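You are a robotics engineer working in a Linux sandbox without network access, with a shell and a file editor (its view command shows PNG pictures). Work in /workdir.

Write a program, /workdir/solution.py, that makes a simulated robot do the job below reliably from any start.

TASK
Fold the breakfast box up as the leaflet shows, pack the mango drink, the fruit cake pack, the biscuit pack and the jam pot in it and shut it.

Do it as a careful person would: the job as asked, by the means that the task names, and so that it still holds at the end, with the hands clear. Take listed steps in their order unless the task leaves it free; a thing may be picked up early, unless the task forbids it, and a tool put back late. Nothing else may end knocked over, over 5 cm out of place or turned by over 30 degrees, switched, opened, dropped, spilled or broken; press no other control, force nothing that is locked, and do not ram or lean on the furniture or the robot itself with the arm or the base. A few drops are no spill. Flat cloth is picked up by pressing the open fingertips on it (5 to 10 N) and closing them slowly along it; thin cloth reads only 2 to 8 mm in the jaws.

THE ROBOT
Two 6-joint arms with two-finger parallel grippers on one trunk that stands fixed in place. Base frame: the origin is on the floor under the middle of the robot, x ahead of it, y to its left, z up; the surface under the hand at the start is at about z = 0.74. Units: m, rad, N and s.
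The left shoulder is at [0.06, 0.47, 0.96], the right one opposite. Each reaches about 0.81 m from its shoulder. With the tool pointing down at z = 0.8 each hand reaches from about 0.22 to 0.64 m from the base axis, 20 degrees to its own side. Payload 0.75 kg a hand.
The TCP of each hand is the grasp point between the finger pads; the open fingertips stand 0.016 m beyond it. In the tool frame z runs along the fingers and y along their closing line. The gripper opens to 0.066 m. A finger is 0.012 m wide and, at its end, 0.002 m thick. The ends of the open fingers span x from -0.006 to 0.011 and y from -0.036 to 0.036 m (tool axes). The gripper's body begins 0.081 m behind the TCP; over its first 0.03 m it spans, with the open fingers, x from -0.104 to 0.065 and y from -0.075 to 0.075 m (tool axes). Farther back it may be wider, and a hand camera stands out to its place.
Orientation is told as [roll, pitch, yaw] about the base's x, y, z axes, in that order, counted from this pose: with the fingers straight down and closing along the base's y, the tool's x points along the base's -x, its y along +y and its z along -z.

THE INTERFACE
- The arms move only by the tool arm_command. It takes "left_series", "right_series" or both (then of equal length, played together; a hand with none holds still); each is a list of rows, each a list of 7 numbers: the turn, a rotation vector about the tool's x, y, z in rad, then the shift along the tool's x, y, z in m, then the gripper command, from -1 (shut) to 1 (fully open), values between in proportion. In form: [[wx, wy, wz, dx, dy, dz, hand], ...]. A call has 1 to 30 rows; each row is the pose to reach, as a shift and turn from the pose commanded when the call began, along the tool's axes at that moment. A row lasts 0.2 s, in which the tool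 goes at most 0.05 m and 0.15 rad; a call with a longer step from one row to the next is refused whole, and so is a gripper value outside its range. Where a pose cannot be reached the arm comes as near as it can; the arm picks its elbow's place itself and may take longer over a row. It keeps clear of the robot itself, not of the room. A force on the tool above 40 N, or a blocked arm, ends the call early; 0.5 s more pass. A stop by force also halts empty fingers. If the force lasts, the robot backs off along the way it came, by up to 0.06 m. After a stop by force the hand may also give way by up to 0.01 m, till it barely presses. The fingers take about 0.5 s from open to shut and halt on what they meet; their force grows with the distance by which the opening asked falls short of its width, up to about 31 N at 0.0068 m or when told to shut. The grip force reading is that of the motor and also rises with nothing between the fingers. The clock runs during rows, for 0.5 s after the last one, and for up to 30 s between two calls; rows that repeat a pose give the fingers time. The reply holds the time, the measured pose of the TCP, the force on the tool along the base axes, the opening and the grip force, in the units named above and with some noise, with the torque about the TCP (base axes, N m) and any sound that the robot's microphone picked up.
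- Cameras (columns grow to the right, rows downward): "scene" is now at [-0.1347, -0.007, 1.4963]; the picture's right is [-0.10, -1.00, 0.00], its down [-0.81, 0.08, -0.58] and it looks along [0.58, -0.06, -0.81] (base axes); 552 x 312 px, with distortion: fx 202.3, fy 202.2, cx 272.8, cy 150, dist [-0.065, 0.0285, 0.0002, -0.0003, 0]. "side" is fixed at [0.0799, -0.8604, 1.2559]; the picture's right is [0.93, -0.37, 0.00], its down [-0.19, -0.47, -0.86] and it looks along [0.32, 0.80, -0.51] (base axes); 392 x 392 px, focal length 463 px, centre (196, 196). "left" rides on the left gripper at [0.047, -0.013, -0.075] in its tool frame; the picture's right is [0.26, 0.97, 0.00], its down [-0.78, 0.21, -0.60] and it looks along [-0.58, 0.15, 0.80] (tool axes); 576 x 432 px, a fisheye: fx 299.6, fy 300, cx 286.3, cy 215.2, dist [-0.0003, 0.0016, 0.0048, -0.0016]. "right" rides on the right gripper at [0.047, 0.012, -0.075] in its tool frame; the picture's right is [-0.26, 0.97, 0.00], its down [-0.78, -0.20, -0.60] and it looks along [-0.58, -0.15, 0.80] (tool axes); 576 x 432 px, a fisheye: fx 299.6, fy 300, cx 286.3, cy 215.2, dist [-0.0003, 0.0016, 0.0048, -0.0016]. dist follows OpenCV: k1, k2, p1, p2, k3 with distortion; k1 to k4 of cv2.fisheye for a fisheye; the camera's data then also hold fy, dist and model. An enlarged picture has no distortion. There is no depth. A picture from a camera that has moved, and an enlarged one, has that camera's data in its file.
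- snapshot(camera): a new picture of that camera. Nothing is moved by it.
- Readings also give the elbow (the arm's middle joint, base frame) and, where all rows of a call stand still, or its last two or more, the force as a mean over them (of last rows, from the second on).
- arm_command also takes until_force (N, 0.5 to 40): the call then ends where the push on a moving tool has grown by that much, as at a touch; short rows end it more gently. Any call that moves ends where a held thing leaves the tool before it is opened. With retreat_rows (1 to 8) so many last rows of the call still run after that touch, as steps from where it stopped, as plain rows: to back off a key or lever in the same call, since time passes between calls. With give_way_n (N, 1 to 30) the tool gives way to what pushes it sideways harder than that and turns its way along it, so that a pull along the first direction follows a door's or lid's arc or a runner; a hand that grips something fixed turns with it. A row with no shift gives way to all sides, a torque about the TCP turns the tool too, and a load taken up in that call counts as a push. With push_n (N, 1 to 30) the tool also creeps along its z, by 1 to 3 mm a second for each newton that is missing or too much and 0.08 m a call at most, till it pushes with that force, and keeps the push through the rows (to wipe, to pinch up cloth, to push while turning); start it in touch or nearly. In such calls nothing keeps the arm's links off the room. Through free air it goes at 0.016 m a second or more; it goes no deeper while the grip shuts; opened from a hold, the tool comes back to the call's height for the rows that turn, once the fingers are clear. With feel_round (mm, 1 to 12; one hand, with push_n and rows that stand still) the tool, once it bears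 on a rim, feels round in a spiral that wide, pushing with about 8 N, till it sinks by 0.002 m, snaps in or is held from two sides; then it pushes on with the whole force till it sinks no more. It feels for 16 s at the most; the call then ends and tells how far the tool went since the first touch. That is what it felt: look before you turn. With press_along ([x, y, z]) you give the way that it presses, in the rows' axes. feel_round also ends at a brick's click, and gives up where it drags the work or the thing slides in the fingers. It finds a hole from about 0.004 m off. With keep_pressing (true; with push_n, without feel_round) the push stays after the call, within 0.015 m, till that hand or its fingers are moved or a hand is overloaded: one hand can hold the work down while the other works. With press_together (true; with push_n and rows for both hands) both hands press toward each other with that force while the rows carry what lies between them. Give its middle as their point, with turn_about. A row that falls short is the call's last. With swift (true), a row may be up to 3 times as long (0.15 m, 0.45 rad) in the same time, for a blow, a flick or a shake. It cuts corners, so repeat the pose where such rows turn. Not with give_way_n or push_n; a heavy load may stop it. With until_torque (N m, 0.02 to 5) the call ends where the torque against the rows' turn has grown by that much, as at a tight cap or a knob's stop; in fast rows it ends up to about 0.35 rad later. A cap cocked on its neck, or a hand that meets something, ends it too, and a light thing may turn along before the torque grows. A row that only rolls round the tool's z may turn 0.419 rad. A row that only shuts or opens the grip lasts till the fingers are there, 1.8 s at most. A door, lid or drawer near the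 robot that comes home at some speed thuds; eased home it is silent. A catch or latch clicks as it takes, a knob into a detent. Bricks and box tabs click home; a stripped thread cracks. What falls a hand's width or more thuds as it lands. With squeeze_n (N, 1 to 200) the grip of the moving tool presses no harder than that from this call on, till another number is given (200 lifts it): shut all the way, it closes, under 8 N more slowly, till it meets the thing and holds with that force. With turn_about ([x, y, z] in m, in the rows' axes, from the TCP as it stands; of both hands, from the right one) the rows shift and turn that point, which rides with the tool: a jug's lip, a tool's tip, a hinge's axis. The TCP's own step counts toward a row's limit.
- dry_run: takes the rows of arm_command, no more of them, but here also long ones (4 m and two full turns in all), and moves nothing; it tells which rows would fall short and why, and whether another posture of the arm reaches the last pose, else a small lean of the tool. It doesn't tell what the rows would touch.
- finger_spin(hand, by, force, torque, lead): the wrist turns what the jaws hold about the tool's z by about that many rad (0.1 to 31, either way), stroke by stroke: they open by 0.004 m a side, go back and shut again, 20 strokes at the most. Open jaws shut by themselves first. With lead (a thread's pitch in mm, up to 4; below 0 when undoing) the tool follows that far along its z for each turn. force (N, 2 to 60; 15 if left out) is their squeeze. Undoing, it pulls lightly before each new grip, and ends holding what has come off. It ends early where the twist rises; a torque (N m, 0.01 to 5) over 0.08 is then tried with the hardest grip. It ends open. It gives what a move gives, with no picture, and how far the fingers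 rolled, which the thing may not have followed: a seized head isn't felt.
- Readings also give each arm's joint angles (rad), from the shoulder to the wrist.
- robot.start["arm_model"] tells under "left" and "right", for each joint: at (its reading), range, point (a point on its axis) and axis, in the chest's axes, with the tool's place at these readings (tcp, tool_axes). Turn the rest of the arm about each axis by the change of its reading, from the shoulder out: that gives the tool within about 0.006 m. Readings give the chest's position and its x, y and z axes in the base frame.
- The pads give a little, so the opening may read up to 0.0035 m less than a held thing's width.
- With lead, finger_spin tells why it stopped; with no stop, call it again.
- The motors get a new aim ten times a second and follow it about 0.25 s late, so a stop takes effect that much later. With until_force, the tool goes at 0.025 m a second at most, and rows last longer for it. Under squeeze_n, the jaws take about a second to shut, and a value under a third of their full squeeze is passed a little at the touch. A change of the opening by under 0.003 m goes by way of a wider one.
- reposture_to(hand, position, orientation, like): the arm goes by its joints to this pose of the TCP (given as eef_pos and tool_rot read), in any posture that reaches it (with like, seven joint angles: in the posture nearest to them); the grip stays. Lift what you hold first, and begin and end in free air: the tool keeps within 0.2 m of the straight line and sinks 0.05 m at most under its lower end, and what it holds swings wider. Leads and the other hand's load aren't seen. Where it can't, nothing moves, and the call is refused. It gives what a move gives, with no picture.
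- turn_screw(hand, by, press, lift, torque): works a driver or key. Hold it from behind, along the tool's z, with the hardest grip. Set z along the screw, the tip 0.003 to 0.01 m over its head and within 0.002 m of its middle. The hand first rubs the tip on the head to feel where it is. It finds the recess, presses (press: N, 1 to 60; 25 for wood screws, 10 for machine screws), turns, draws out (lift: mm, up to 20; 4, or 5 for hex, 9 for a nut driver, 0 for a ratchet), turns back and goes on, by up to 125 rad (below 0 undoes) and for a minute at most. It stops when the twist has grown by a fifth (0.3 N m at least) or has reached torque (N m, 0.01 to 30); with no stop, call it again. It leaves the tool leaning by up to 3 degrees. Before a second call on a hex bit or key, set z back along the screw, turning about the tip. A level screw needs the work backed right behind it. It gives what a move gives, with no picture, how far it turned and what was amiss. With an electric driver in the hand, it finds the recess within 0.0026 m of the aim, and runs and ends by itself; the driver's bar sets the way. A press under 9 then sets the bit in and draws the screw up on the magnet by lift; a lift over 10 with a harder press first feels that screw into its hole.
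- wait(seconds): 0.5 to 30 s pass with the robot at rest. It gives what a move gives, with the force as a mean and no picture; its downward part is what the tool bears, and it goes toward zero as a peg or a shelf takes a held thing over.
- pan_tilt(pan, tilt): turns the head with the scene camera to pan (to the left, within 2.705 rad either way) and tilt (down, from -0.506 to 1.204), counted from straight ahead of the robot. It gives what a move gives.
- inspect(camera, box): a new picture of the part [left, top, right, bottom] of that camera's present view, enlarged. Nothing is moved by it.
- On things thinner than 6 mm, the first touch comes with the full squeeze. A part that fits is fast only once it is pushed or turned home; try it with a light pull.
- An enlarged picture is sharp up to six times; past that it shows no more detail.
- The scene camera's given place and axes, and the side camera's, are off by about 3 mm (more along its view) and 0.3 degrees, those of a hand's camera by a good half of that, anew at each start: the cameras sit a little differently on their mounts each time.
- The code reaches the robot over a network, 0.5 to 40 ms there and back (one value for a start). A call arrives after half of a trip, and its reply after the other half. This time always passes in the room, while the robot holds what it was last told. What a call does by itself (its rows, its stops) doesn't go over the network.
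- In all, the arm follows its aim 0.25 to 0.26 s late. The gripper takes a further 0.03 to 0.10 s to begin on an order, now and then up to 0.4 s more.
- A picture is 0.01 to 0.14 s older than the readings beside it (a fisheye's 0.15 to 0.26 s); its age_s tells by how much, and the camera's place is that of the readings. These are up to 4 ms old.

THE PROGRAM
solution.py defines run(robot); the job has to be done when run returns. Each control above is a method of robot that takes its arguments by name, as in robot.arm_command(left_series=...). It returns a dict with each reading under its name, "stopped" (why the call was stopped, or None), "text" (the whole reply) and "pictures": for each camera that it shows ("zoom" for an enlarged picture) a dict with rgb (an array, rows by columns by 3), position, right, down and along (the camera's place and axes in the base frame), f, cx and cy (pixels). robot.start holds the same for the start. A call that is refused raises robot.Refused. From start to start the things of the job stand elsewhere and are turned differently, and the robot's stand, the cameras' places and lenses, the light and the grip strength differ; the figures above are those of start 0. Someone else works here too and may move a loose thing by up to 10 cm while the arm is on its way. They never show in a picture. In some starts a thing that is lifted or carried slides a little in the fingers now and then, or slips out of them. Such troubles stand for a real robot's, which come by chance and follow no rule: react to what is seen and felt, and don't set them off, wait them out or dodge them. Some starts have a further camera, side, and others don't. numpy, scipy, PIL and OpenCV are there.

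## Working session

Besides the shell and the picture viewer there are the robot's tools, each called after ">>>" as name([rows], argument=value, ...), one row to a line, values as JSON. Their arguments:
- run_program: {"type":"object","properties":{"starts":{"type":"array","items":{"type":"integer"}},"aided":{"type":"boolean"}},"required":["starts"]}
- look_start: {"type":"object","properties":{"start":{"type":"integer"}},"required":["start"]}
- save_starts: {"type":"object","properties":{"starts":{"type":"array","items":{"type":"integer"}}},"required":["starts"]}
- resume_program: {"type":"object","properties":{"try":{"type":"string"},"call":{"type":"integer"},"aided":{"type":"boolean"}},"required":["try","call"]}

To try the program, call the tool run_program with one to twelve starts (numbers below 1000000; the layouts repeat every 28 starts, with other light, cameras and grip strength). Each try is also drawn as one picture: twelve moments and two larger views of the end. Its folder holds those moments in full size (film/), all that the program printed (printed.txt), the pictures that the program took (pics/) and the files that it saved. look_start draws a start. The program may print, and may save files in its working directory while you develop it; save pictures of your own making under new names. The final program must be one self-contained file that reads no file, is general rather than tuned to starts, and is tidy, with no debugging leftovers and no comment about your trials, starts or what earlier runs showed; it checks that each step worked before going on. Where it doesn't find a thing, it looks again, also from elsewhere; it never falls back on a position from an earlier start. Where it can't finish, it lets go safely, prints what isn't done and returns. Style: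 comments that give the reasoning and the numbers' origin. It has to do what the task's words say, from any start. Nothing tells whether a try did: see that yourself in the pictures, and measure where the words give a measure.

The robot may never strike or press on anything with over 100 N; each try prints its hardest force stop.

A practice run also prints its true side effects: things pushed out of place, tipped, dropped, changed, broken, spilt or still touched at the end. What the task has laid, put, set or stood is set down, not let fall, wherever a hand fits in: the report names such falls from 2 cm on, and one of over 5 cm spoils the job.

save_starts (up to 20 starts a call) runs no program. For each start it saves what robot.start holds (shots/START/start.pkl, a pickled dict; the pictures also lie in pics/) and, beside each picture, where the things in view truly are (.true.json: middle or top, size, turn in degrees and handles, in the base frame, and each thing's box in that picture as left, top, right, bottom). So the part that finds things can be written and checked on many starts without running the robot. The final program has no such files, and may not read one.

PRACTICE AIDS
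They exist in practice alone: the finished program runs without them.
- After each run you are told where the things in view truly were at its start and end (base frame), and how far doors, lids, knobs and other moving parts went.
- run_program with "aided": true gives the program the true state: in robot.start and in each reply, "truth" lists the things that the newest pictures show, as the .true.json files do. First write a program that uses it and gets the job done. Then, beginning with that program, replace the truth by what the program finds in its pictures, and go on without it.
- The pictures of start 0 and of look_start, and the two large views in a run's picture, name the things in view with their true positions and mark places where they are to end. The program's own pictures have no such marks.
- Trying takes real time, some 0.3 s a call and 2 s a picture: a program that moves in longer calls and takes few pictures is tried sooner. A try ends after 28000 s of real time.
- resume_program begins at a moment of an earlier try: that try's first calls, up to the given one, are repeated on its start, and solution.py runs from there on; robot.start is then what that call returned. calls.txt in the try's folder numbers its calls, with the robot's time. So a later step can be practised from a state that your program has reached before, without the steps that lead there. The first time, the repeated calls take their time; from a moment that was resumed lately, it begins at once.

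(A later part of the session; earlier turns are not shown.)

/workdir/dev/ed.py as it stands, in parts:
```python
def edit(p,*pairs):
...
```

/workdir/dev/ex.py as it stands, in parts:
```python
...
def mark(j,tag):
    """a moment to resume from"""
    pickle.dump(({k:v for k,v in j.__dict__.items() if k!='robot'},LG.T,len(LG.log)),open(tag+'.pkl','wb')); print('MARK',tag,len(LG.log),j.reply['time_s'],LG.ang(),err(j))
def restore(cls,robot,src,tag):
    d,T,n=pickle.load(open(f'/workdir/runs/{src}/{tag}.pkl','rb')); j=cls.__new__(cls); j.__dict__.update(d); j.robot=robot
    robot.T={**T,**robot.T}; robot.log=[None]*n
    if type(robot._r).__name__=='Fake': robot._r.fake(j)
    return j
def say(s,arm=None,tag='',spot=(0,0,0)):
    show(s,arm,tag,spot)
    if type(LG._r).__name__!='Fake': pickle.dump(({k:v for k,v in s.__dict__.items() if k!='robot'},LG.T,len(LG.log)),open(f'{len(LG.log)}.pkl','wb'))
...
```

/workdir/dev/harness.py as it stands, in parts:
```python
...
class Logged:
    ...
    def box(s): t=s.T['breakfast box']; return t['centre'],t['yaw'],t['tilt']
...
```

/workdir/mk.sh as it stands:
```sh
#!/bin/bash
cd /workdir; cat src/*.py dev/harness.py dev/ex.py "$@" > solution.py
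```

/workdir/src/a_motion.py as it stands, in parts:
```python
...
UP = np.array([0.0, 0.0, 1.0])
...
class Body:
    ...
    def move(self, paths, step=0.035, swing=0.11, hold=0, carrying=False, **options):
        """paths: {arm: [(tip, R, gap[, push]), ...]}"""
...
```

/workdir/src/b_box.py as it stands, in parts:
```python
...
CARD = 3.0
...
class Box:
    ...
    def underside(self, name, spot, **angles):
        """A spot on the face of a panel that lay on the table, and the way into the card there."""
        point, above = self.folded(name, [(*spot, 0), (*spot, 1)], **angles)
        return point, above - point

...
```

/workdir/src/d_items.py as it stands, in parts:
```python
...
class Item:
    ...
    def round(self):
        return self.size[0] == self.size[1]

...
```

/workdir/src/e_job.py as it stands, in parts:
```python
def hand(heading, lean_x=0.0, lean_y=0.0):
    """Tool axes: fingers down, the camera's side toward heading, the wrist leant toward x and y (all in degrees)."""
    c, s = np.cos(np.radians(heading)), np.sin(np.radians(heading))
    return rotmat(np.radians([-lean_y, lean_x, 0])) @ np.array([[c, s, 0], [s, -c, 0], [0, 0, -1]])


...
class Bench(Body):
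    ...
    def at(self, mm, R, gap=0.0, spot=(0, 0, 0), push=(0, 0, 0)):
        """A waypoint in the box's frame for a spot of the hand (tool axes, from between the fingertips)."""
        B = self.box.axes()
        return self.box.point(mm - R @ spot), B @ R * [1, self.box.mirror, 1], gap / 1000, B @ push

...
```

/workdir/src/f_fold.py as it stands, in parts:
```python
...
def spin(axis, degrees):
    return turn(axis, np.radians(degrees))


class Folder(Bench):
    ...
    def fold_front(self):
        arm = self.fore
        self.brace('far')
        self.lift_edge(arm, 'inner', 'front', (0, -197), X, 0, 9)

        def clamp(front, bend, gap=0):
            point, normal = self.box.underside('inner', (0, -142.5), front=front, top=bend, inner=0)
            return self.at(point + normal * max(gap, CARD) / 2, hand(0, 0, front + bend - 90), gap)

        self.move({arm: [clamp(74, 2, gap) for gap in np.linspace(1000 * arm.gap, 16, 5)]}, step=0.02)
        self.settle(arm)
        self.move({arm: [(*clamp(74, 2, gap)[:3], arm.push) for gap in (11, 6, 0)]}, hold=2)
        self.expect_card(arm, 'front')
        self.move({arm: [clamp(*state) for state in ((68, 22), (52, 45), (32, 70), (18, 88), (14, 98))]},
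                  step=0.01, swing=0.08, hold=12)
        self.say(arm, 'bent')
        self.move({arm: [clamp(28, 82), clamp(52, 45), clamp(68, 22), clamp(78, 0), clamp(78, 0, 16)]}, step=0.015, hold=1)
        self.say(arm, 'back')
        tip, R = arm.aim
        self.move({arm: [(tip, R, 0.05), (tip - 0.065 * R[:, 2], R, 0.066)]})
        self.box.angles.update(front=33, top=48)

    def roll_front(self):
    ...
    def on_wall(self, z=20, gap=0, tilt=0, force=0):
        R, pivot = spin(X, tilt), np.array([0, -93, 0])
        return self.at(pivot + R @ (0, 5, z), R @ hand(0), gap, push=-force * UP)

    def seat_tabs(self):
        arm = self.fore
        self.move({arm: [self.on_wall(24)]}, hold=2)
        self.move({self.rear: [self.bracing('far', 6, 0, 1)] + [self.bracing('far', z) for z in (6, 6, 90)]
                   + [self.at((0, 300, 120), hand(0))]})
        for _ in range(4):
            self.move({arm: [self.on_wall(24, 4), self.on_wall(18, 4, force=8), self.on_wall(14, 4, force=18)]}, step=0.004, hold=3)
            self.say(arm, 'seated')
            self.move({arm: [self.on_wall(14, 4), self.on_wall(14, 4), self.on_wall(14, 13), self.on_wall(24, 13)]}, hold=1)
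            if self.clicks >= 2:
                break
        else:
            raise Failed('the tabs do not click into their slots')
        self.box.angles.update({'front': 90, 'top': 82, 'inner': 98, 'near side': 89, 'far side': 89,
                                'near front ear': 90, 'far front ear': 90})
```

```bash
cd /workdir && cat dev/ed.py
python3 - <<'E'
import sys; sys.path.insert(0,'dev')
from ed import edit
edit('src/f_fold.py',
(("        for _ in range(4):\n            self.move({arm: [self.on_wall(24, 4)","            if self.clicks >= 2"),
'''        for lean in (0, 0, 8, 12, 12, 15, 15, 15):
            rocked = self.at((0, -93, 52) + spin(X, -lean) @ (0, 5 + lean / 3, -38), hand(0, 0, lean), 0 if lean else 4, push=-18 * UP)
            self.move({arm: [self.on_wall(24, 4), self.on_wall(18, 4, force=8), self.on_wall(14, 4, force=18), rocked]},
                      step=0.004, swing=0.06, hold=2)
            self.say(arm, 'seated')
            self.move({arm: [(*rocked[:2], 0.02)] * 2 + [self.on_wall(14, 13), self.on_wall(24, 13)]} if lean else
                      {arm: [self.on_wall(14, 4), self.on_wall(14, 4), self.on_wall(14, 13), self.on_wall(24, 13)]}, hold=1)
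            self.say(arm, 'eased')
'''))
E
sed -n '/def seat_tabs/,$p' src/f_fold.py
cat > dev/e15.py <<'E'
def experiment(robot):
    j=restore(Job,robot,'055_start8','196'); j.seat_tabs(); mark(j,'done')
E
./mk.sh dev/e15.py; CL=6 python3 dev/fake.py 8 055_start8 196 | tail -5
```

```text
def edit(p,*pairs):
    p='/workdir/'+p; s=open(p).read()
    for a,b in pairs:
        if isinstance(a,tuple):
            i=s.index(a[0]); k=s.index(a[1],i) if a[1] else len(s); s=s[:i]+b+s[k:]
        else:
            assert a in s,(p,a); s=s.replace(a,b)
    open(p,'w').write(s)
    def seat_tabs(self):
        arm = self.fore
        self.move({arm: [self.on_wall(24)]}, hold=2)
        self.move({self.rear: [self.bracing('far', 6, 0, 1)] + [self.bracing('far', z) for z in (6, 6, 90)]
                   + [self.at((0, 300, 120), hand(0))]})
        for lean in (0, 0, 8, 12, 12, 15, 15, 15):
            rocked = self.at((0, -93, 52) + spin(X, -lean) @ (0, 5 + lean / 3, -38), hand(0, 0, lean), 0 if lean else 4, push=-18 * UP)
            self.move({arm: [self.on_wall(24, 4), self.on_wall(18, 4, force=8), self.on_wall(14, 4, force=18), rocked]},
                      step=0.004, swing=0.06, hold=2)
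            self.say(arm, 'seated')
            self.move({arm: [(*rocked[:2], 0.02)] * 2 + [self.on_wall(14, 13), self.on_wall(24, 13)]} if lean else
                      {arm: [self.on_wall(14, 4), self.on_wall(14, 4), self.on_wall(14, 13), self.on_wall(24, 13)]}, hold=1)
            self.say(arm, 'eased')
            if self.clicks >= 2:
                break
        else:
            raise Failed('the tabs do not click into their slots')
        self.box.angles.update({'front': 90, 'top': 82, 'inner': 98, 'near side': 89, 'far side': 89,
                                'near front ear': 90, 'far front ear': 90})Traceback (most recent call last):
  File "/workdir/dev/fake.py", line 55, in <module>
    f=Fake(); d=f'/tmp/fake_start{n}'; os.makedirs(d,exist_ok=True); os.chdir(d); S.run(f)
  File "/workdir/dev/fake.py", line 18, in __init__
    _,log=pickle.load(open(f'/workdir/runs/{sys.argv[2]}/log.pkl','rb')); e=log[int(sys.argv[3])-1]; st=dict(e[2]); s.cmd={a:x['cmd'] for a,x in zip(('left','right'),e[3])}
                                                                                                                                                 ~~~^^^^^^^^^^^^^^^^^^^^^^^
TypeError: 'NoneType' object is not iterable
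```

```bash
cd /workdir && python3 - <<'E'
import sys; sys.path.insert(0,'dev')
from ed import edit
edit('src/f_fold.py',
(("            self.move({arm: [(*rocked[:2], 0.02)]","            self.say(arm, 'eased')"),
'''            self.move({arm: [rocked[:3]] * 2 + [(*rocked[:2], (13 + 0.8 * lean) / 1000)] * 2 + [self.on_wall(24, 13 + 0.8 * lean)]}, hold=1)
'''))
E
./mk.sh dev/e15.py; CL=6 python3 dev/fake.py 8 | tail -5; tail -3 /tmp/fake_start8/dev.txt | cut -c1-200
```

```text
8 | sim time | 336.8 | lines | 8
   !! 201  {'heard': 'click'}
eased 201 336.8 l [ -0. -88.  24.] F [-8.  9. -7.] 13.0 front=90.5 top=64.6 inner=115.2 sideR=88.1 sideL=91.7 earBR=89.2 earBL=94.1 earFR=89.9 earFL=89.9 err[-9.4 12.   1.4]
MARK done 201 336.8 front=90.5 top=64.6 inner=115.2 sideR=88.1 sideL=91.7 earBR=89.2 earBL=94.1 earFR=89.9 earFL=89.9 err[-9.4 12.   1.4]
```

>>> resume_program(try="055_start8", call=196, aided=true)

```text
start 8: the program ran to its end; ended at 379 s after 19 calls; force stops 0; side effects: hk box front is still touched; hk box inner is still touched; picture: runs/056_start8/film.png
truly, at the start (base frame, m): breakfast box middle [0.403, 0.111, 0.741], turned 169.0 degrees; mango drink middle [0.311, 0.506, 0.756], turned 35.0 degrees; breakfast box inside top [0.403, 0.109, 0.743], turned 169.0 degrees; fruit cake pack middle [0.515, 0.509, 0.756], turned 132.0 degrees; biscuit pack middle [0.317, -0.327, 0.753], turned 112.0 degrees; jam pot middle [0.508, -0.281, 0.757], turned -107.0 degrees; breakfast box inner wall middle [0.436, 0.283, 0.741], turned to -0.0 degrees (shut 90.0, open 0.0); breakfast box back wall middle [0.382, -0.004, 0.741], turned to -0.0 degrees (shut 90.0, open 0.0); breakfast box lid middle [0.361, -0.114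, 0.741], turned to 0.0 degrees (shut 90.0, open 0.0); breakfast box wall top middle [0.43, 0.255, 0.741], turned to -0.0 degrees (shut 90.0, open 0.0); breakfast box right lid wing middle [0.25, -0.097, 0.741], turned to 0.0 degrees (shut 90.0, open 0.0); breakfast box right back ear middle [0.262, 0.019, 0.741], turned to 0.0 degrees (shut 90.0, open 0.0); breakfast box front wall middle [0.425, 0.226, 0.741], turned to -0.0 degrees (shut 90.0, open 0.0); breakfast box right front ear middle [0.305, 0.249, 0.741], turned to -0.0 degrees (shut 90.0, open 0.0); breakfast box left lid wing middle [0.47, -0.138, 0.741], turned to 0.0 degrees (shut 90.0, open 0.0); breakfast box left back ear middle [0.502, -0.026, 0.741], turned to 0.0 degrees (shut 90.0, open 0.0)
truly, at the end (base frame, m): breakfast box middle [0.455, 0.03, 0.749], turned 175.0 degrees; mango drink middle [0.311, 0.506, 0.756], turned 35.0 degrees; breakfast box inside top [0.454, 0.029, 0.75], turned 175.0 degrees; fruit cake pack middle [0.515, 0.509, 0.756], turned 132.0 degrees; biscuit pack middle [0.39, -0.438, 0.753], turned -180.0 degrees; jam pot middle [0.507, -0.441, 0.757], turned 106.0 degrees; breakfast box inner wall middle [0.462, 0.106, 0.784], turned to 100.5 degrees (shut 90.0, open 0.0); breakfast box front wall middle [0.463, 0.121, 0.78], turned to 88.7 degrees (shut 90.0, open 0.0); breakfast box wall top middle [0.463, 0.117, 0.807], turned to 58.8 degrees (shut 90.0, open 0.0); breakfast box right front ear middle [0.395, 0.123, 0.781], turned to 89.5 degrees (shut 90.0, open 0.0); breakfast box left front ear middle [0.531, 0.11, 0.781], turned to 89.5 degrees (shut 90.0, open 0.0); breakfast box right side middle [0.357, 0.038, 0.774], turned to 87.3 degrees (shut 90.0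, open 0.0); breakfast box left side middle [0.552, 0.02, 0.774], turned to 87.3 degrees (shut 90.0, open 0.0); breakfast box lid flap middle [0.422, -0.305, 0.742], turned to 0.0 degrees (shut 90.0, open 0.0); breakfast box lid middle [0.433, -0.198, 0.742], turned to 1.6 degrees (shut 90.0, open 0.0); breakfast box right back ear middle [0.377, -0.053, 0.771], turned to 88.2 degrees (shut 90.0, open 0.0)
truly, parts that move: breakfast box inner wall turns from 90 (shut) to 0 (open) degrees: -0 at the start, -1.1 to 118.7 on the way, 100.5 at the end; breakfast box back wall turns from 90 (shut) to 0 (open) degrees: -0 at the start, -0.1 to 0.4 on the way, 0.3 at the end; breakfast box lid turns from 90 (shut) to 0 (open) degrees: 0 at the start, -0.3 to 1.7 on the way, 1.6 at the end; breakfast box wall top turns from 90 (shut) to 0 (open) degrees: -0 at the start, -1.2 to 88.9 on the way, 58.8 at the end; breakfast box right lid wing turns from 90 (shut) to 0 (open) degrees: 0 at the start, 0 to 0.3 on the way, 0.2 at the end; breakfast box right back ear turns from 90 (shut) to 0 (open) degrees: 0 at the start, -2.3 to 159.4 on the way, 88.2 at the end; breakfast box front wall turns from 90 (shut) to 0 (open) degrees: -0 at the start, -0 to 90.6 on the way, 88.7 at the end; breakfast box right front ear turns from 90 (shut) to 0 (open) degrees: -0 at the start, -2.3 to 154.5 on the way, 89.5 at the end
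```

```bash
cd /workdir; sed 's/  */ /g' runs/056_start8/dev.txt | sed -E 's/ear[A-Z]+=[-0-9.?]+ //g; s/back=[-0-9?]+//' | cut -c1-170
```

```text
seated 200 335.2 l [ 2. -92.2 16.3] F [-4. 4. 26.] 8.4 front=90.3 top=63.8 inner=115.9  sideR=88.0 sideL=91.7 err[-9.7 2.8 1. ]
eased 201 338.0 l [ 0.1 -92.4 25.7] F [ 1. -0. 0.] 16.7 front=89.2 top=61.3 inner=107.0  lid=1.3 sideR=87.8 sideL=87.7 err[-12.5 -1.2 1.1] tilt 3
seated 202 340.3 l [ 1.1 -92.6 14.7] F [-5. 5. 23.] 8.4 front=90.2 top=66.3 inner=113.6  sideR=88.2 sideL=88.2 err[-11.4 2.8 0.6]
eased 203 343.2 l [ -0.8 -92.8 24.7] F [ 1. 1. -4.] 13.7 front=89.6 top=64.1 inner=109.0  sideR=87.9 sideL=87.9 err[-13.3 0.8 1. ] tilt 2
seated 204 345.9 l [ 0.6 -94.2 14.4] F [ 5. -4. 16.] 9.5 front=90.5 top=70.8 inner=109.3 sideR=88.3 sideL=88.3 err[-12.4 1.8 0.6]
eased 205 348.7 l [ -0.9 -90.5 25.7] F [-8. 5. -3.] 20.1 front=88.7 top=60.3 inner=102.6  sideR=87.5 sideL=87.4 err[-13.3 -0.2 1. ] tilt 2
seated 206 352.0 l [ 0.8 -93. 18.3] F [ 9. -8. 21.] 11.4 front=90.5 top=72.9 inner=107.3 sideR=88.4 sideL=88.4 err[-12.4 3.8 0.6]
eased 207 354.4 l [ -0.9 -92. 26.1] F [-8. 7. -2.] 22.8 front=88.7 top=60.5 inner=99.6  lid=1.2 sideR=87.5 sideL=87.5 err[-14. -3.2 1.1] tilt 2
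seated 208 357.7 l [ 1.3 -95.3 14.6] F [ 9. -9. 18.] 12.2 front=90.5 top=71.1 inner=109.0 sideR=88.3 sideL=88.3 err[-12.3 1.6 0.8]
eased 209 359.8 l [ -0.2 -92.1 24.4] F [-9. 8. -4.] 23.2 front=88.7 top=60.8 inner=99.9  lid=1.3 sideR=87.5 sideL=87.5 err[-14.4 -3.2 1.2] tilt 3
seated 210 363.8 l [ 2.4 -95.6 13. ] F [10. -8. 18.] 14.4 front=90.5 top=70.6 inner=109.5  sideR=88.3 sideL=88.3 err[-11.5 2.6 1.1]
eased 211 366.4 l [ -0.6 -91.1 25.8] F [-8. 7. -3.] 25.1 front=88.6 top=59.9 inner=98.6  lid=1.5 sideR=87.3 sideL=87.4 err[-14.5 -3.2 1.8] tilt 3
seated 212 370.6 l [ 1.9 -96.5 12.3] F [10. -9. 18.] 14.4 front=90.5 top=71.1 inner=109.0  sideR=88.4 sideL=88.4 err[-13.3 1.6 0.8]
eased 213 373.1 l [ -1. -90.7 26.5] F [-8. 8. -3.] 25.5 front=88.7 top=58.6 inner=100.0  lid=1.7 sideR=87.3 sideL=87.3 err[-16.5 -3.2 1.1] tilt 4
seated 214 376.6 l [ 2.4 -96.8 10.4] F [ 8. -9. 16.] 14.8 front=90.5 top=70.3 inner=109.7  sideR=88.3 sideL=88.3 err[-13. 1.8 1. ]
eased 215 379.1 l [ -0.3 -91.6 24.6] F [-8. 6. -4.] 25.1 front=88.7 top=58.8 inner=100.5  lid=1.6 sideR=87.3 sideL=87.3 err[-15.9 -3.4 1.2] tilt 3
experiment:1501 seat_tabs:996 Error Failed('the tabs do not click into their slots')
```

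```bash
cd /workdir && cp keep/src_055/f_fold.py src/f_fold.py
python3 - <<'E'
import sys; sys.path.insert(0,'dev')
from ed import edit
edit('src/f_fold.py',
("[clamp(28, 82), clamp(52, 45), clamp(68, 22), clamp(78, 0), clamp(78, 0, 16)]","[clamp(28, 78), clamp(48, 42), clamp(48, 42, 16)]"),
("        for _ in range(4):\n            self.move({arm: [self.on_wall(24, 4)","        for _ in range(8):\n            self.move({arm: [self.on_wall(24, 4)"))
E
cat > dev/e15.py <<'E'
def experiment(robot):
    j=restore(Job,robot,'055_start8','185'); self=j; arm=j.fore
    def clamp(front, bend, gap=0):
        point, normal = self.box.underside('inner', (0, -142.5), front=front, top=bend, inner=0)
        return self.at(point + normal * max(gap, CARD) / 2, hand(0, 0, front + bend - 90), gap)
    self.move({arm: [clamp(28, 78), clamp(48, 42), clamp(48, 42, 16)]}, step=0.015, hold=1)
    self.say(arm, 'back')
    tip, R = arm.aim
    self.move({arm: [(tip, R, 0.05), (tip - 0.065 * R[:, 2], R, 0.066)]})
    self.box.angles.update(front=33, top=48); mark(j,'off')
    j.roll_front(); mark(j,'done')
E
./mk.sh dev/e15.py; CL=6 python3 dev/fake.py 8 | tail -5; tail -1 /tmp/fake_start8/dev.txt | cut -c1-200
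```

```text
8 | sim time | 335.4 | lines | 27
    send:224<roll_front:971< hands 6 lrail/rcam
MARK done 201 335.4 front=18.0 top=88.9 inner=4.3 sideR=77.1 sideL=92.0 earBR=89.3 earBL=94.1 earFR=86.3 earFL=89.3 err[-2.3  8.7  0.7]
```

>>> resume_program(try="055_start8", call=185, aided=true)

```text
start 8: the program ran to its end; ended at 350 s after 23 calls; force stops 0; side effects: none; picture: runs/057_start8/film.png
truly, at the start (base frame, m): breakfast box middle [0.403, 0.111, 0.741], turned 169.0 degrees; mango drink middle [0.311, 0.506, 0.756], turned 35.0 degrees; breakfast box inside top [0.403, 0.109, 0.743], turned 169.0 degrees; fruit cake pack middle [0.515, 0.509, 0.756], turned 132.0 degrees; biscuit pack middle [0.317, -0.327, 0.753], turned 112.0 degrees; jam pot middle [0.508, -0.281, 0.757], turned -107.0 degrees; breakfast box inner wall middle [0.436, 0.283, 0.741], turned to -0.0 degrees (shut 90.0, open 0.0); breakfast box back wall middle [0.382, -0.004, 0.741], turned to -0.0 degrees (shut 90.0, open 0.0); breakfast box lid middle [0.361, -0.114, 0.741], turned to 0.0 degrees (shut 90.0, open 0.0); breakfast box wall top middle [0.43, 0.255, 0.741], turned to -0.0 degrees (shut 90.0, open 0.0); breakfast box right lid wing middle [0.25, -0.097, 0.741], turned to 0.0 degrees (shut 90.0, open 0.0); breakfast box right back ear middle [0.262, 0.019, 0.741], turned to 0.0 degrees (shut 90.0, open 0.0); breakfast box front wall middle [0.425, 0.226, 0.741], turned to -0.0 degrees (shut 90.0, open 0.0); breakfast box right front ear middle [0.305, 0.249, 0.741], turned to -0.0 degrees (shut 90.0, open 0.0); breakfast box left lid wing middle [0.47, -0.138, 0.741], turned to 0.0 degrees (shut 90.0, open 0.0); breakfast box left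 back ear middle [0.502, -0.026, 0.741], turned to 0.0 degrees (shut 90.0, open 0.0)
truly, at the end (base frame, m): breakfast box middle [0.451, 0.021, 0.742], turned 175.0 degrees; mango drink middle [0.311, 0.506, 0.756], turned 35.0 degrees; breakfast box inside top [0.451, 0.02, 0.743], turned 175.0 degrees; fruit cake pack middle [0.515, 0.509, 0.756], turned 132.0 degrees; biscuit pack middle [0.39, -0.438, 0.753], turned -180.0 degrees; jam pot middle [0.507, -0.441, 0.757], turned 106.0 degrees; breakfast box wall top middle [0.458, 0.109, 0.793], turned to 79.6 degrees (shut 90.0, open 0.0); breakfast box inner wall middle [0.458, 0.106, 0.769], turned to 99.5 degrees (shut 90.0, open 0.0); breakfast box front wall middle [0.458, 0.113, 0.767], turned to 89.5 degrees (shut 90.0, open 0.0); breakfast box right front ear middle [0.39, 0.115, 0.768], turned to 89.6 degrees (shut 90.0, open 0.0); breakfast box left front ear middle [0.525, 0.104, 0.767], turned to 89.6 degrees (shut 90.0, open 0.0); breakfast box right side middle [0.354, 0.029, 0.767], turned to 88.7 degrees (shut 90.0, open 0.0); breakfast box left side middle [0.547, 0.013, 0.767], turned to 90.1 degrees (shut 90.0, open 0.0); breakfast box lid flap middle [0.423, -0.314, 0.742], turned to 0.0 degrees (shut 90.0, open 0.0); breakfast box lid middle [0.432, -0.207, 0.741], turned to 0.1 degrees (shut 90.0, open 0.0); breakfast box right lid wing middle [0.32, -0.201, 0.742], turned to 0.2 degrees (shut 90.0, open 0.0)
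truly, parts that move: breakfast box inner wall turns from 90 (shut) to 0 (open) degrees: -0 at the start, -0.2 to 114.6 on the way, 99.5 at the end; breakfast box back wall turns from 90 (shut) to 0 (open) degrees: -0 at the start, -0.1 to 1 on the way, 0.2 at the end; breakfast box lid turns from 90 (shut) to 0 (open) degrees: 0 at the start, -0.3 to 0.1 on the way, 0.1 at the end; breakfast box wall top turns from 90 (shut) to 0 (open) degrees: -0 at the start, -1.2 to 95.2 on the way, 79.6 at the end; breakfast box right lid wing turns from 90 (shut) to 0 (open) degrees: 0 at the start, 0 to 0.3 on the way, 0.2 at the end; breakfast box right back ear turns from 90 (shut) to 0 (open) degrees: 0 at the start, -2.3 to 159.4 on the way, 89.2 at the end; breakfast box front wall turns from 90 (shut) to 0 (open) degrees: -0 at the start, -0 to 90.5 on the way, 89.5 at the end; breakfast box right front ear turns from 90 (shut) to 0 (open) degrees: -0 at the start, -2.3 to 154.5 on the way, 89.6 at the end
```

```bash
cd /workdir; sed 's/  */ /g' runs/057_start8/dev.txt | sed -E 's/earB[A-Z]+=[-0-9.?]+ //g; s/back=[-0-9?]+//; s/err.*//' | cut -c1-170
```

```text
back 186 306.3 l [ 4.3 -122.3 35.6] F [ 7. -6. 0.] 16.3 front=39.8 top=49.1 inner=1.2 sideR=77.1 sideL=91.9 earFR=86.3 earFL=89.3 
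MARK off 187 307.8 front=39.0 top=48.9 inner=1.2 sideR=77.1 sideL=92.0 earFR=86.3 earFL=89.3 
 located (205, 0.009)
backed 190 313.9 l [ 1.5 -90.9 42.7] F [ 10. -12. 6.] 42.6 front=90.5 top=54.1 inner=2.1 sideR=77.3 sideL=91.9 earFR=103.1 earFL=90.3 
(95, 6) 191 315.6 l [ 2.1 -69.8 39.4] F [ 6. -10. 10.] 50.5 front=90.2 top=69.5 inner=24.6 sideR=86.7 sideL=92.0 earFR=109.1 earFL=90.3 
(72, 0) 192 317.1 l [ 3.5 -71. 47.4] F [-9. -0. -6.] 49.8 front=90.1 top=67.7 inner=13.2 sideR=84.2 sideL=91.9 earFR=102.3 earFL=90.3 
 !! 193 row 9 (left hand): the held thing left the tool 
127 194 320.6 l [ 11.9 -49.1 28.6] F [ 5. -5. 5.] 45.6 front=87.2 top=82.9 inner=46.2 sideR=88.3 sideL=91.5 earFR=89.4 earFL=89.5 
 !! 195 row 3 (left hand): the held thing left the tool 
rolled 196 324.0 l [ 3.5 -65.1 14.4] F [ 14. -19. -0.] 25.5 front=90.5 top=91.2 inner=68.2 .0 sideR=89.4 sideL=91.5 earFR=91.0 earFL=90.4 
pinched 197 325.9 l [ 1.9 -85.3 16.5] F [-4. 5. -6.] 9.1 front=90.4 top=69.3 inner=110.7 sideR=88.3 sideL=91.5 earFR=89.9 earFL=89.9 
seated 201 335.4 l [ 3.7 -90.9 14.9] F [-3. 2. 25.] 8.4 front=90.0 top=69.6 inner=110.5  sideR=88.3 sideL=91.6 earFR=89.6 earFL=89.6 
seated 203 339.8 l [ -0.6 -88.3 21.4] F [-2. 2. 25.] 8.4 front=89.8 top=75.4 inner=104.9 sideR=88.6 sideL=91.0 earFR=89.6 earFL=89.6 
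seated 205 344.1 l [ 0.2 -88.9 21.1] F [-2. 0. 28.] 8.4 front=89.8 top=79.1 inner=101.3 sideR=88.7 sideL=90.7 earFR=89.6 earFL=89.6 
 !! 207 {'heard': 'click, click'}
seated 207 348.5 l [ -1. -88.2 21.6] F [-2. 1. 28.] 8.4 front=89.6 top=80.2 inner=100.2 sideR=88.7 sideL=90.1 earFR=89.6 earFL=89.6 
MARK done 208 350.3 front=89.5 top=79.6 inner=99.5  sideR=88.7 sideL=90.1 earFR=89.6 earFL=89.6 
```

```bash
cd /workdir && cat runs/053_*/dev.txt runs/055_*/dev.txt | grep doubt | python3 -c "
import sys,collections
D=collections.defaultdict(list)
for l in sys.stdin:
    o,c,a=eval(l.split('doubt')[1]); D[str(o)].append((round(c/max(a,1),2),a))
for k,v in D.items(): print(k,sorted(x for x,_ in v)[-5:],'area',min(a for _,a in v),max(a for _,a in v))
"; cat src/c_sight.py
```

```text
{'far side': 0} [0.0, 0.0, 0.0, 0.0, 0.0] area 5067 6027
{'far front ear': 0} [0.01, 0.02, 0.03, 0.04, 0.05] area 6712 7562
{'far back ear': 0} [0.0, 0.0, 0.0, 0.0, 0.0] area 7943 8741
{'near side': 0} [0.0, 0.0, 0.0, 0.0, 0.99] area 8785 9514
{'near front ear': 0} [0.03, 0.03, 0.05, 0.06, 0.06] area 2363 3000
{'near back ear': 0} [0.0, 0.0, 0.0, 0.0, 0.0] area 2022 2612
{'near wing': 0} [0.0, 0.0, 0.0, 0.0, 0.0] area 5083 5579
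{'far wing': 0} [0.0, 0.0, 0.0, 0.0, 0.0] area 0 0
{'flap': 0} [0.0, 0.0, 0.0, 0.01, 0.02] area 3742 4281
{'lid': 75} [0.0, 0.0, 0.0, 0.0, 0.1] area 2197 7963
{'flap': 10} [0.0, 0.0, 0.0, 0.0, 0.0] area 4346 5431
{'near wing': 30} [0.0, 0.0, 0.0, 0.0, 0.0] area 1483 2698
{'far wing': 30} [0.0, 0.0, 0.0, 0.0, 0.0] area 929 1581
{'lid': 50, 'back': 50} [0.0, 0.0, 0.0, 0.0, 0.35] area 27756 29219


def ramp(x, zero, one):
    return np.clip((x - zero) / (one - zero), 0, 1)


def sample(image, uv):
    uv = np.asarray(uv, np.float32)
    return cv2.remap(image, uv[..., 0], uv[..., 1], cv2.INTER_LINEAR)


def silhouette(outlines, shape):
    mask = np.zeros(shape, np.uint8)
    for uv in outlines:
        cv2.fillPoly(mask, [np.round(np.clip(uv, -3000, 3000) * 16).astype(np.int32)], 1, shift=4)
    return mask


def table_grid(x0, x1, y0, y1, pitch, z=TABLE):
    x, y = np.meshgrid(np.arange(x0, x1, pitch), np.arange(y0, y1, pitch))
    return np.stack([x, y, np.full_like(x, z)], -1)


class View:
    def __init__(self, picture, mount, arm=None):
        self.picture, self.mount, self.arm = picture, mount, arm
        self.play = np.zeros(6)
        self.told = (np.array(picture['position']),
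                     np.column_stack([picture['right'], picture['down'], picture['along']]))
        if arm:
            self.q = arm.q.copy()
            p, R = arm.fk(self.q)
            self.told = R.T @ (self.told[0] - p), R.T @ self.told[1]
        rgb = cv2.GaussianBlur(np.asarray(picture['rgb'], np.float32), (0, 0), 0.8)
        self.shape = rgb.shape[:2]
        seen = sample(rgb, self.project(table_grid(0.25, 0.61, -0.55, 0.55, 0.006))).reshape(-1, 3)
        seen = seen[seen.min(1) > 0]
        if len(seen) < 50:
            seen = rgb.reshape(-1, 3)
        white = np.median(seen[seen[:, 2] >= 0.85 * np.percentile(seen[:, 2], 95)], 0)
        self.rgb = r, g, b = np.moveaxis((rgb + 2) / (white + 2), -1, 0)
        self.red, self.yellow = np.log(r / g), np.log(g / b)
        warm = self.red + self.yellow
        self.tint = r - b
        self.card = (ramp(warm, 0.2, 0.35) * ramp(warm, 1.1, 0.9) * ramp(self.red, 0.45, 0.35)
                     * ramp(self.yellow, 0.08, 0.16) * ramp(r, 0.2, 0.3))
        self.table = ramp(np.hypot(self.red, self.yellow), 0.22, 0.12) * ramp(g, 0.42, 0.55)

    def pose(self):
        p, R = self.told
        if self.arm:
            p0, R0 = self.arm.fk(self.q + self.arm.offset)
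            p, R = p0 + R0 @ p, R0 @ R
        error = self.mount + self.play
        return p + R @ error[:3], R @ rotmat(error[3:])

    def project(self, points):
        p, R = self.pose()
        x, y, z = np.moveaxis((points - p) @ R, -1, 0)
        pic = self.picture
        if pic.get('model') == 'fisheye':
            r = np.hypot(x, y) + 1e-12
            t = np.minimum(np.arctan2(r, z), 1.5)
            scale = t * np.polyval([*pic['dist'][::-1], 1], t * t) / r
            a, b = x * scale, y * scale
        else:
            a, b = x / np.maximum(z, 1e-3), y / np.maximum(z, 1e-3)
            if pic.get('model') == 'radial':
                k1, k2, p1, p2, k3 = pic['dist']
                r2 = a * a + b * b
                scale = np.polyval([k3, k2, k1, 1], r2)
                a, b = (a * scale + 2 * p1 * a * b + p2 * (r2 + 2 * a * a),
                        b * scale + p1 * (r2 + 2 * b * b) + 2 * p2 * a * b)
        return np.stack([pic['cx'] + pic['f'] * a, pic['cy'] + pic.get('fy', pic['f']) * b], -1)

    def shadow(self, points, z=TABLE):
        """Where the lines of sight through these points meet a level plane."""
        eye = self.pose()[0]
        return (eye + (points - eye) * ((z - eye[2]) / (points[..., 2:] - eye[2])))[..., :2]

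    def outline(self, box, **angles):
        return silhouette([self.project(rim) for rim in box.rims(**angles)], self.shape)

    def bare(self, box):
        """The share of the box's silhouette that shows table, not counting what the arms hide."""
        inside = self.outline(box) > 0
        return (self.table[inside].sum() + 1) / ((self.table + self.card)[inside].sum() + 1)

    def doubt(self, box, angles):
        """The pixels that the box would cover only with these other angles: those that show card, and all."""
        only = self.outline(box, **angles) > cv2.dilate(self.outline(box), np.ones((9, 9), np.uint8))
        return np.array([self.card[only].sum(), only.sum()])

    def edges(self, box, reach):
        """Pairs points of the box's silhouette with the nearest change from card to table."""
        outlines = [self.project(rim) for rim in box.rims()]
        mask = silhouette(outlines, self.shape).astype(np.float32)
        along = np.concatenate([np.roll(uv, -1, 0) - np.roll(uv, 1, 0) for uv in outlines])
        twin = np.concatenate([outlines[k ^ 1] for k in range(len(outlines))])
        plain = np.concatenate([np.tile(flags, 2) for _, flags in RIMS.values()])
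        uv = np.concatenate(outlines)
        normal = along[:, ::-1] * [1, -1] / (np.linalg.norm(along, axis=1, keepdims=True) + 1e-9)
        cover = sample(mask, uv[:, None] + normal[:, None] * np.array([-5, -2.5, 2.5, 5])[:, None]) @ [1, 1, -1, -1]
        normal *= np.sign(cover)[:, None]
        inside = (uv > 6).all(1) & (uv < np.array(self.shape[::-1]) - 7).all(1)
        index = np.flatnonzero(plain & inside & (abs(cover) > 1.7) & (((uv - twin) * normal).sum(1) >= 0))
        if not len(index):
            return index, uv[index], normal[index]
        steps = np.arange(-reach - 5, reach + 6)
        line = uv[index, None] + normal[index, None] * steps[:, None]
        card, table, tint = (sample(image, line) for image in (self.card, self.table, self.tint))
        n = 2 * reach + 1
        score = sum(card[:, k:k + n] for k in range(5)) * sum(table[:, k:k + n] for k in range(6, 11)) / 25
        best = np.argmax(score * (1 - 0.3 * abs(steps[5:-5]) / reach), 1)
        near = np.take_along_axis(tint, best[:, None] + np.arange(11), 1)
        on, off = near[:, :2].mean(1), near[:, -2:].mean(1)
        share = np.clip((near[:, 2:-2] - off[:, None]) / np.maximum(on - off, 0.02)[:, None], 0, 1)
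        found = uv[index] + normal[index] * (best - reach + share.sum(1) - 3.5)[:, None]
        good = score[np.arange(len(best)), best] > 0.5
        return index[good], found[good], normal[index][good]


def fit(box, views, unknowns, reaches):
    """unknowns: (container, key, spread) - each is changed in place, held near its value by its spread."""
    spread = np.array([s for _, _, s in unknowns])
    moved = np.zeros(len(unknowns))
    for reach in reaches:
        pairs = [view.edges(box, reach) for view in views]

        def misfit():
            points = np.concatenate(box.rims())
            return np.concatenate([((view.project(points[index]) - found) * normal).sum(1)
                                   for view, (index, found, normal) in zip(views, pairs)])

        r = misfit()
        if len(r) < 12:
            return 0, np.inf
        J = []
        for holder, key, s in unknowns:
            holder[key] += s * 1e-3
            J.append((misfit() - r) / 1e-3)
            holder[key] -= s * 1e-3
        J, step = np.array(J).T, np.zeros(len(unknowns))
        for _ in range(5):
            weight = 0.2 / (1 + ((r + J @ step) / (0.15 * reach)) ** 2)
            step = np.linalg.solve(J.T @ (J * weight[:, None]) + np.eye(len(step)), -J.T @ (weight * r) - moved)
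        moved += step
        for (holder, key, _), change in zip(unknowns, step * spread):
            holder[key] += change
    left = abs(r + J @ step)
    return int((left < 1.5).sum()), float(np.median(left))


def search_box(box, view, yaws):
    """Slides the box's silhouette over the whole table for the place with most card and least table in it."""
    pitch, half = 0.005, 0.55
    grid = table_grid(0.2 - half, 0.65 + half, -0.35 - half, 0.35 + half, pitch)
    evidence = sample(view.card - view.table, view.project(grid))
    evidence[(grid[..., 0] < 0.15) | (grid[..., 0] > 0.8)] = 0
    size, best = int(2 * half / pitch), (-np.inf, None)
    for yaw in yaws:
        box.pose[2] = yaw
        shape = silhouette([(view.shadow(rim) - box.pose[:2] + half) / pitch for rim in box.rims()], (size, size))
        _, score, _, (i, j) = cv2.minMaxLoc(cv2.matchTemplate(evidence, shape.astype(np.float32), cv2.TM_CCORR))
        best = max(best, (score / shape.sum(), (*(grid[j, i, :2] + half), yaw)))
    box.pose[:] = best[1]
    return best[0]
```

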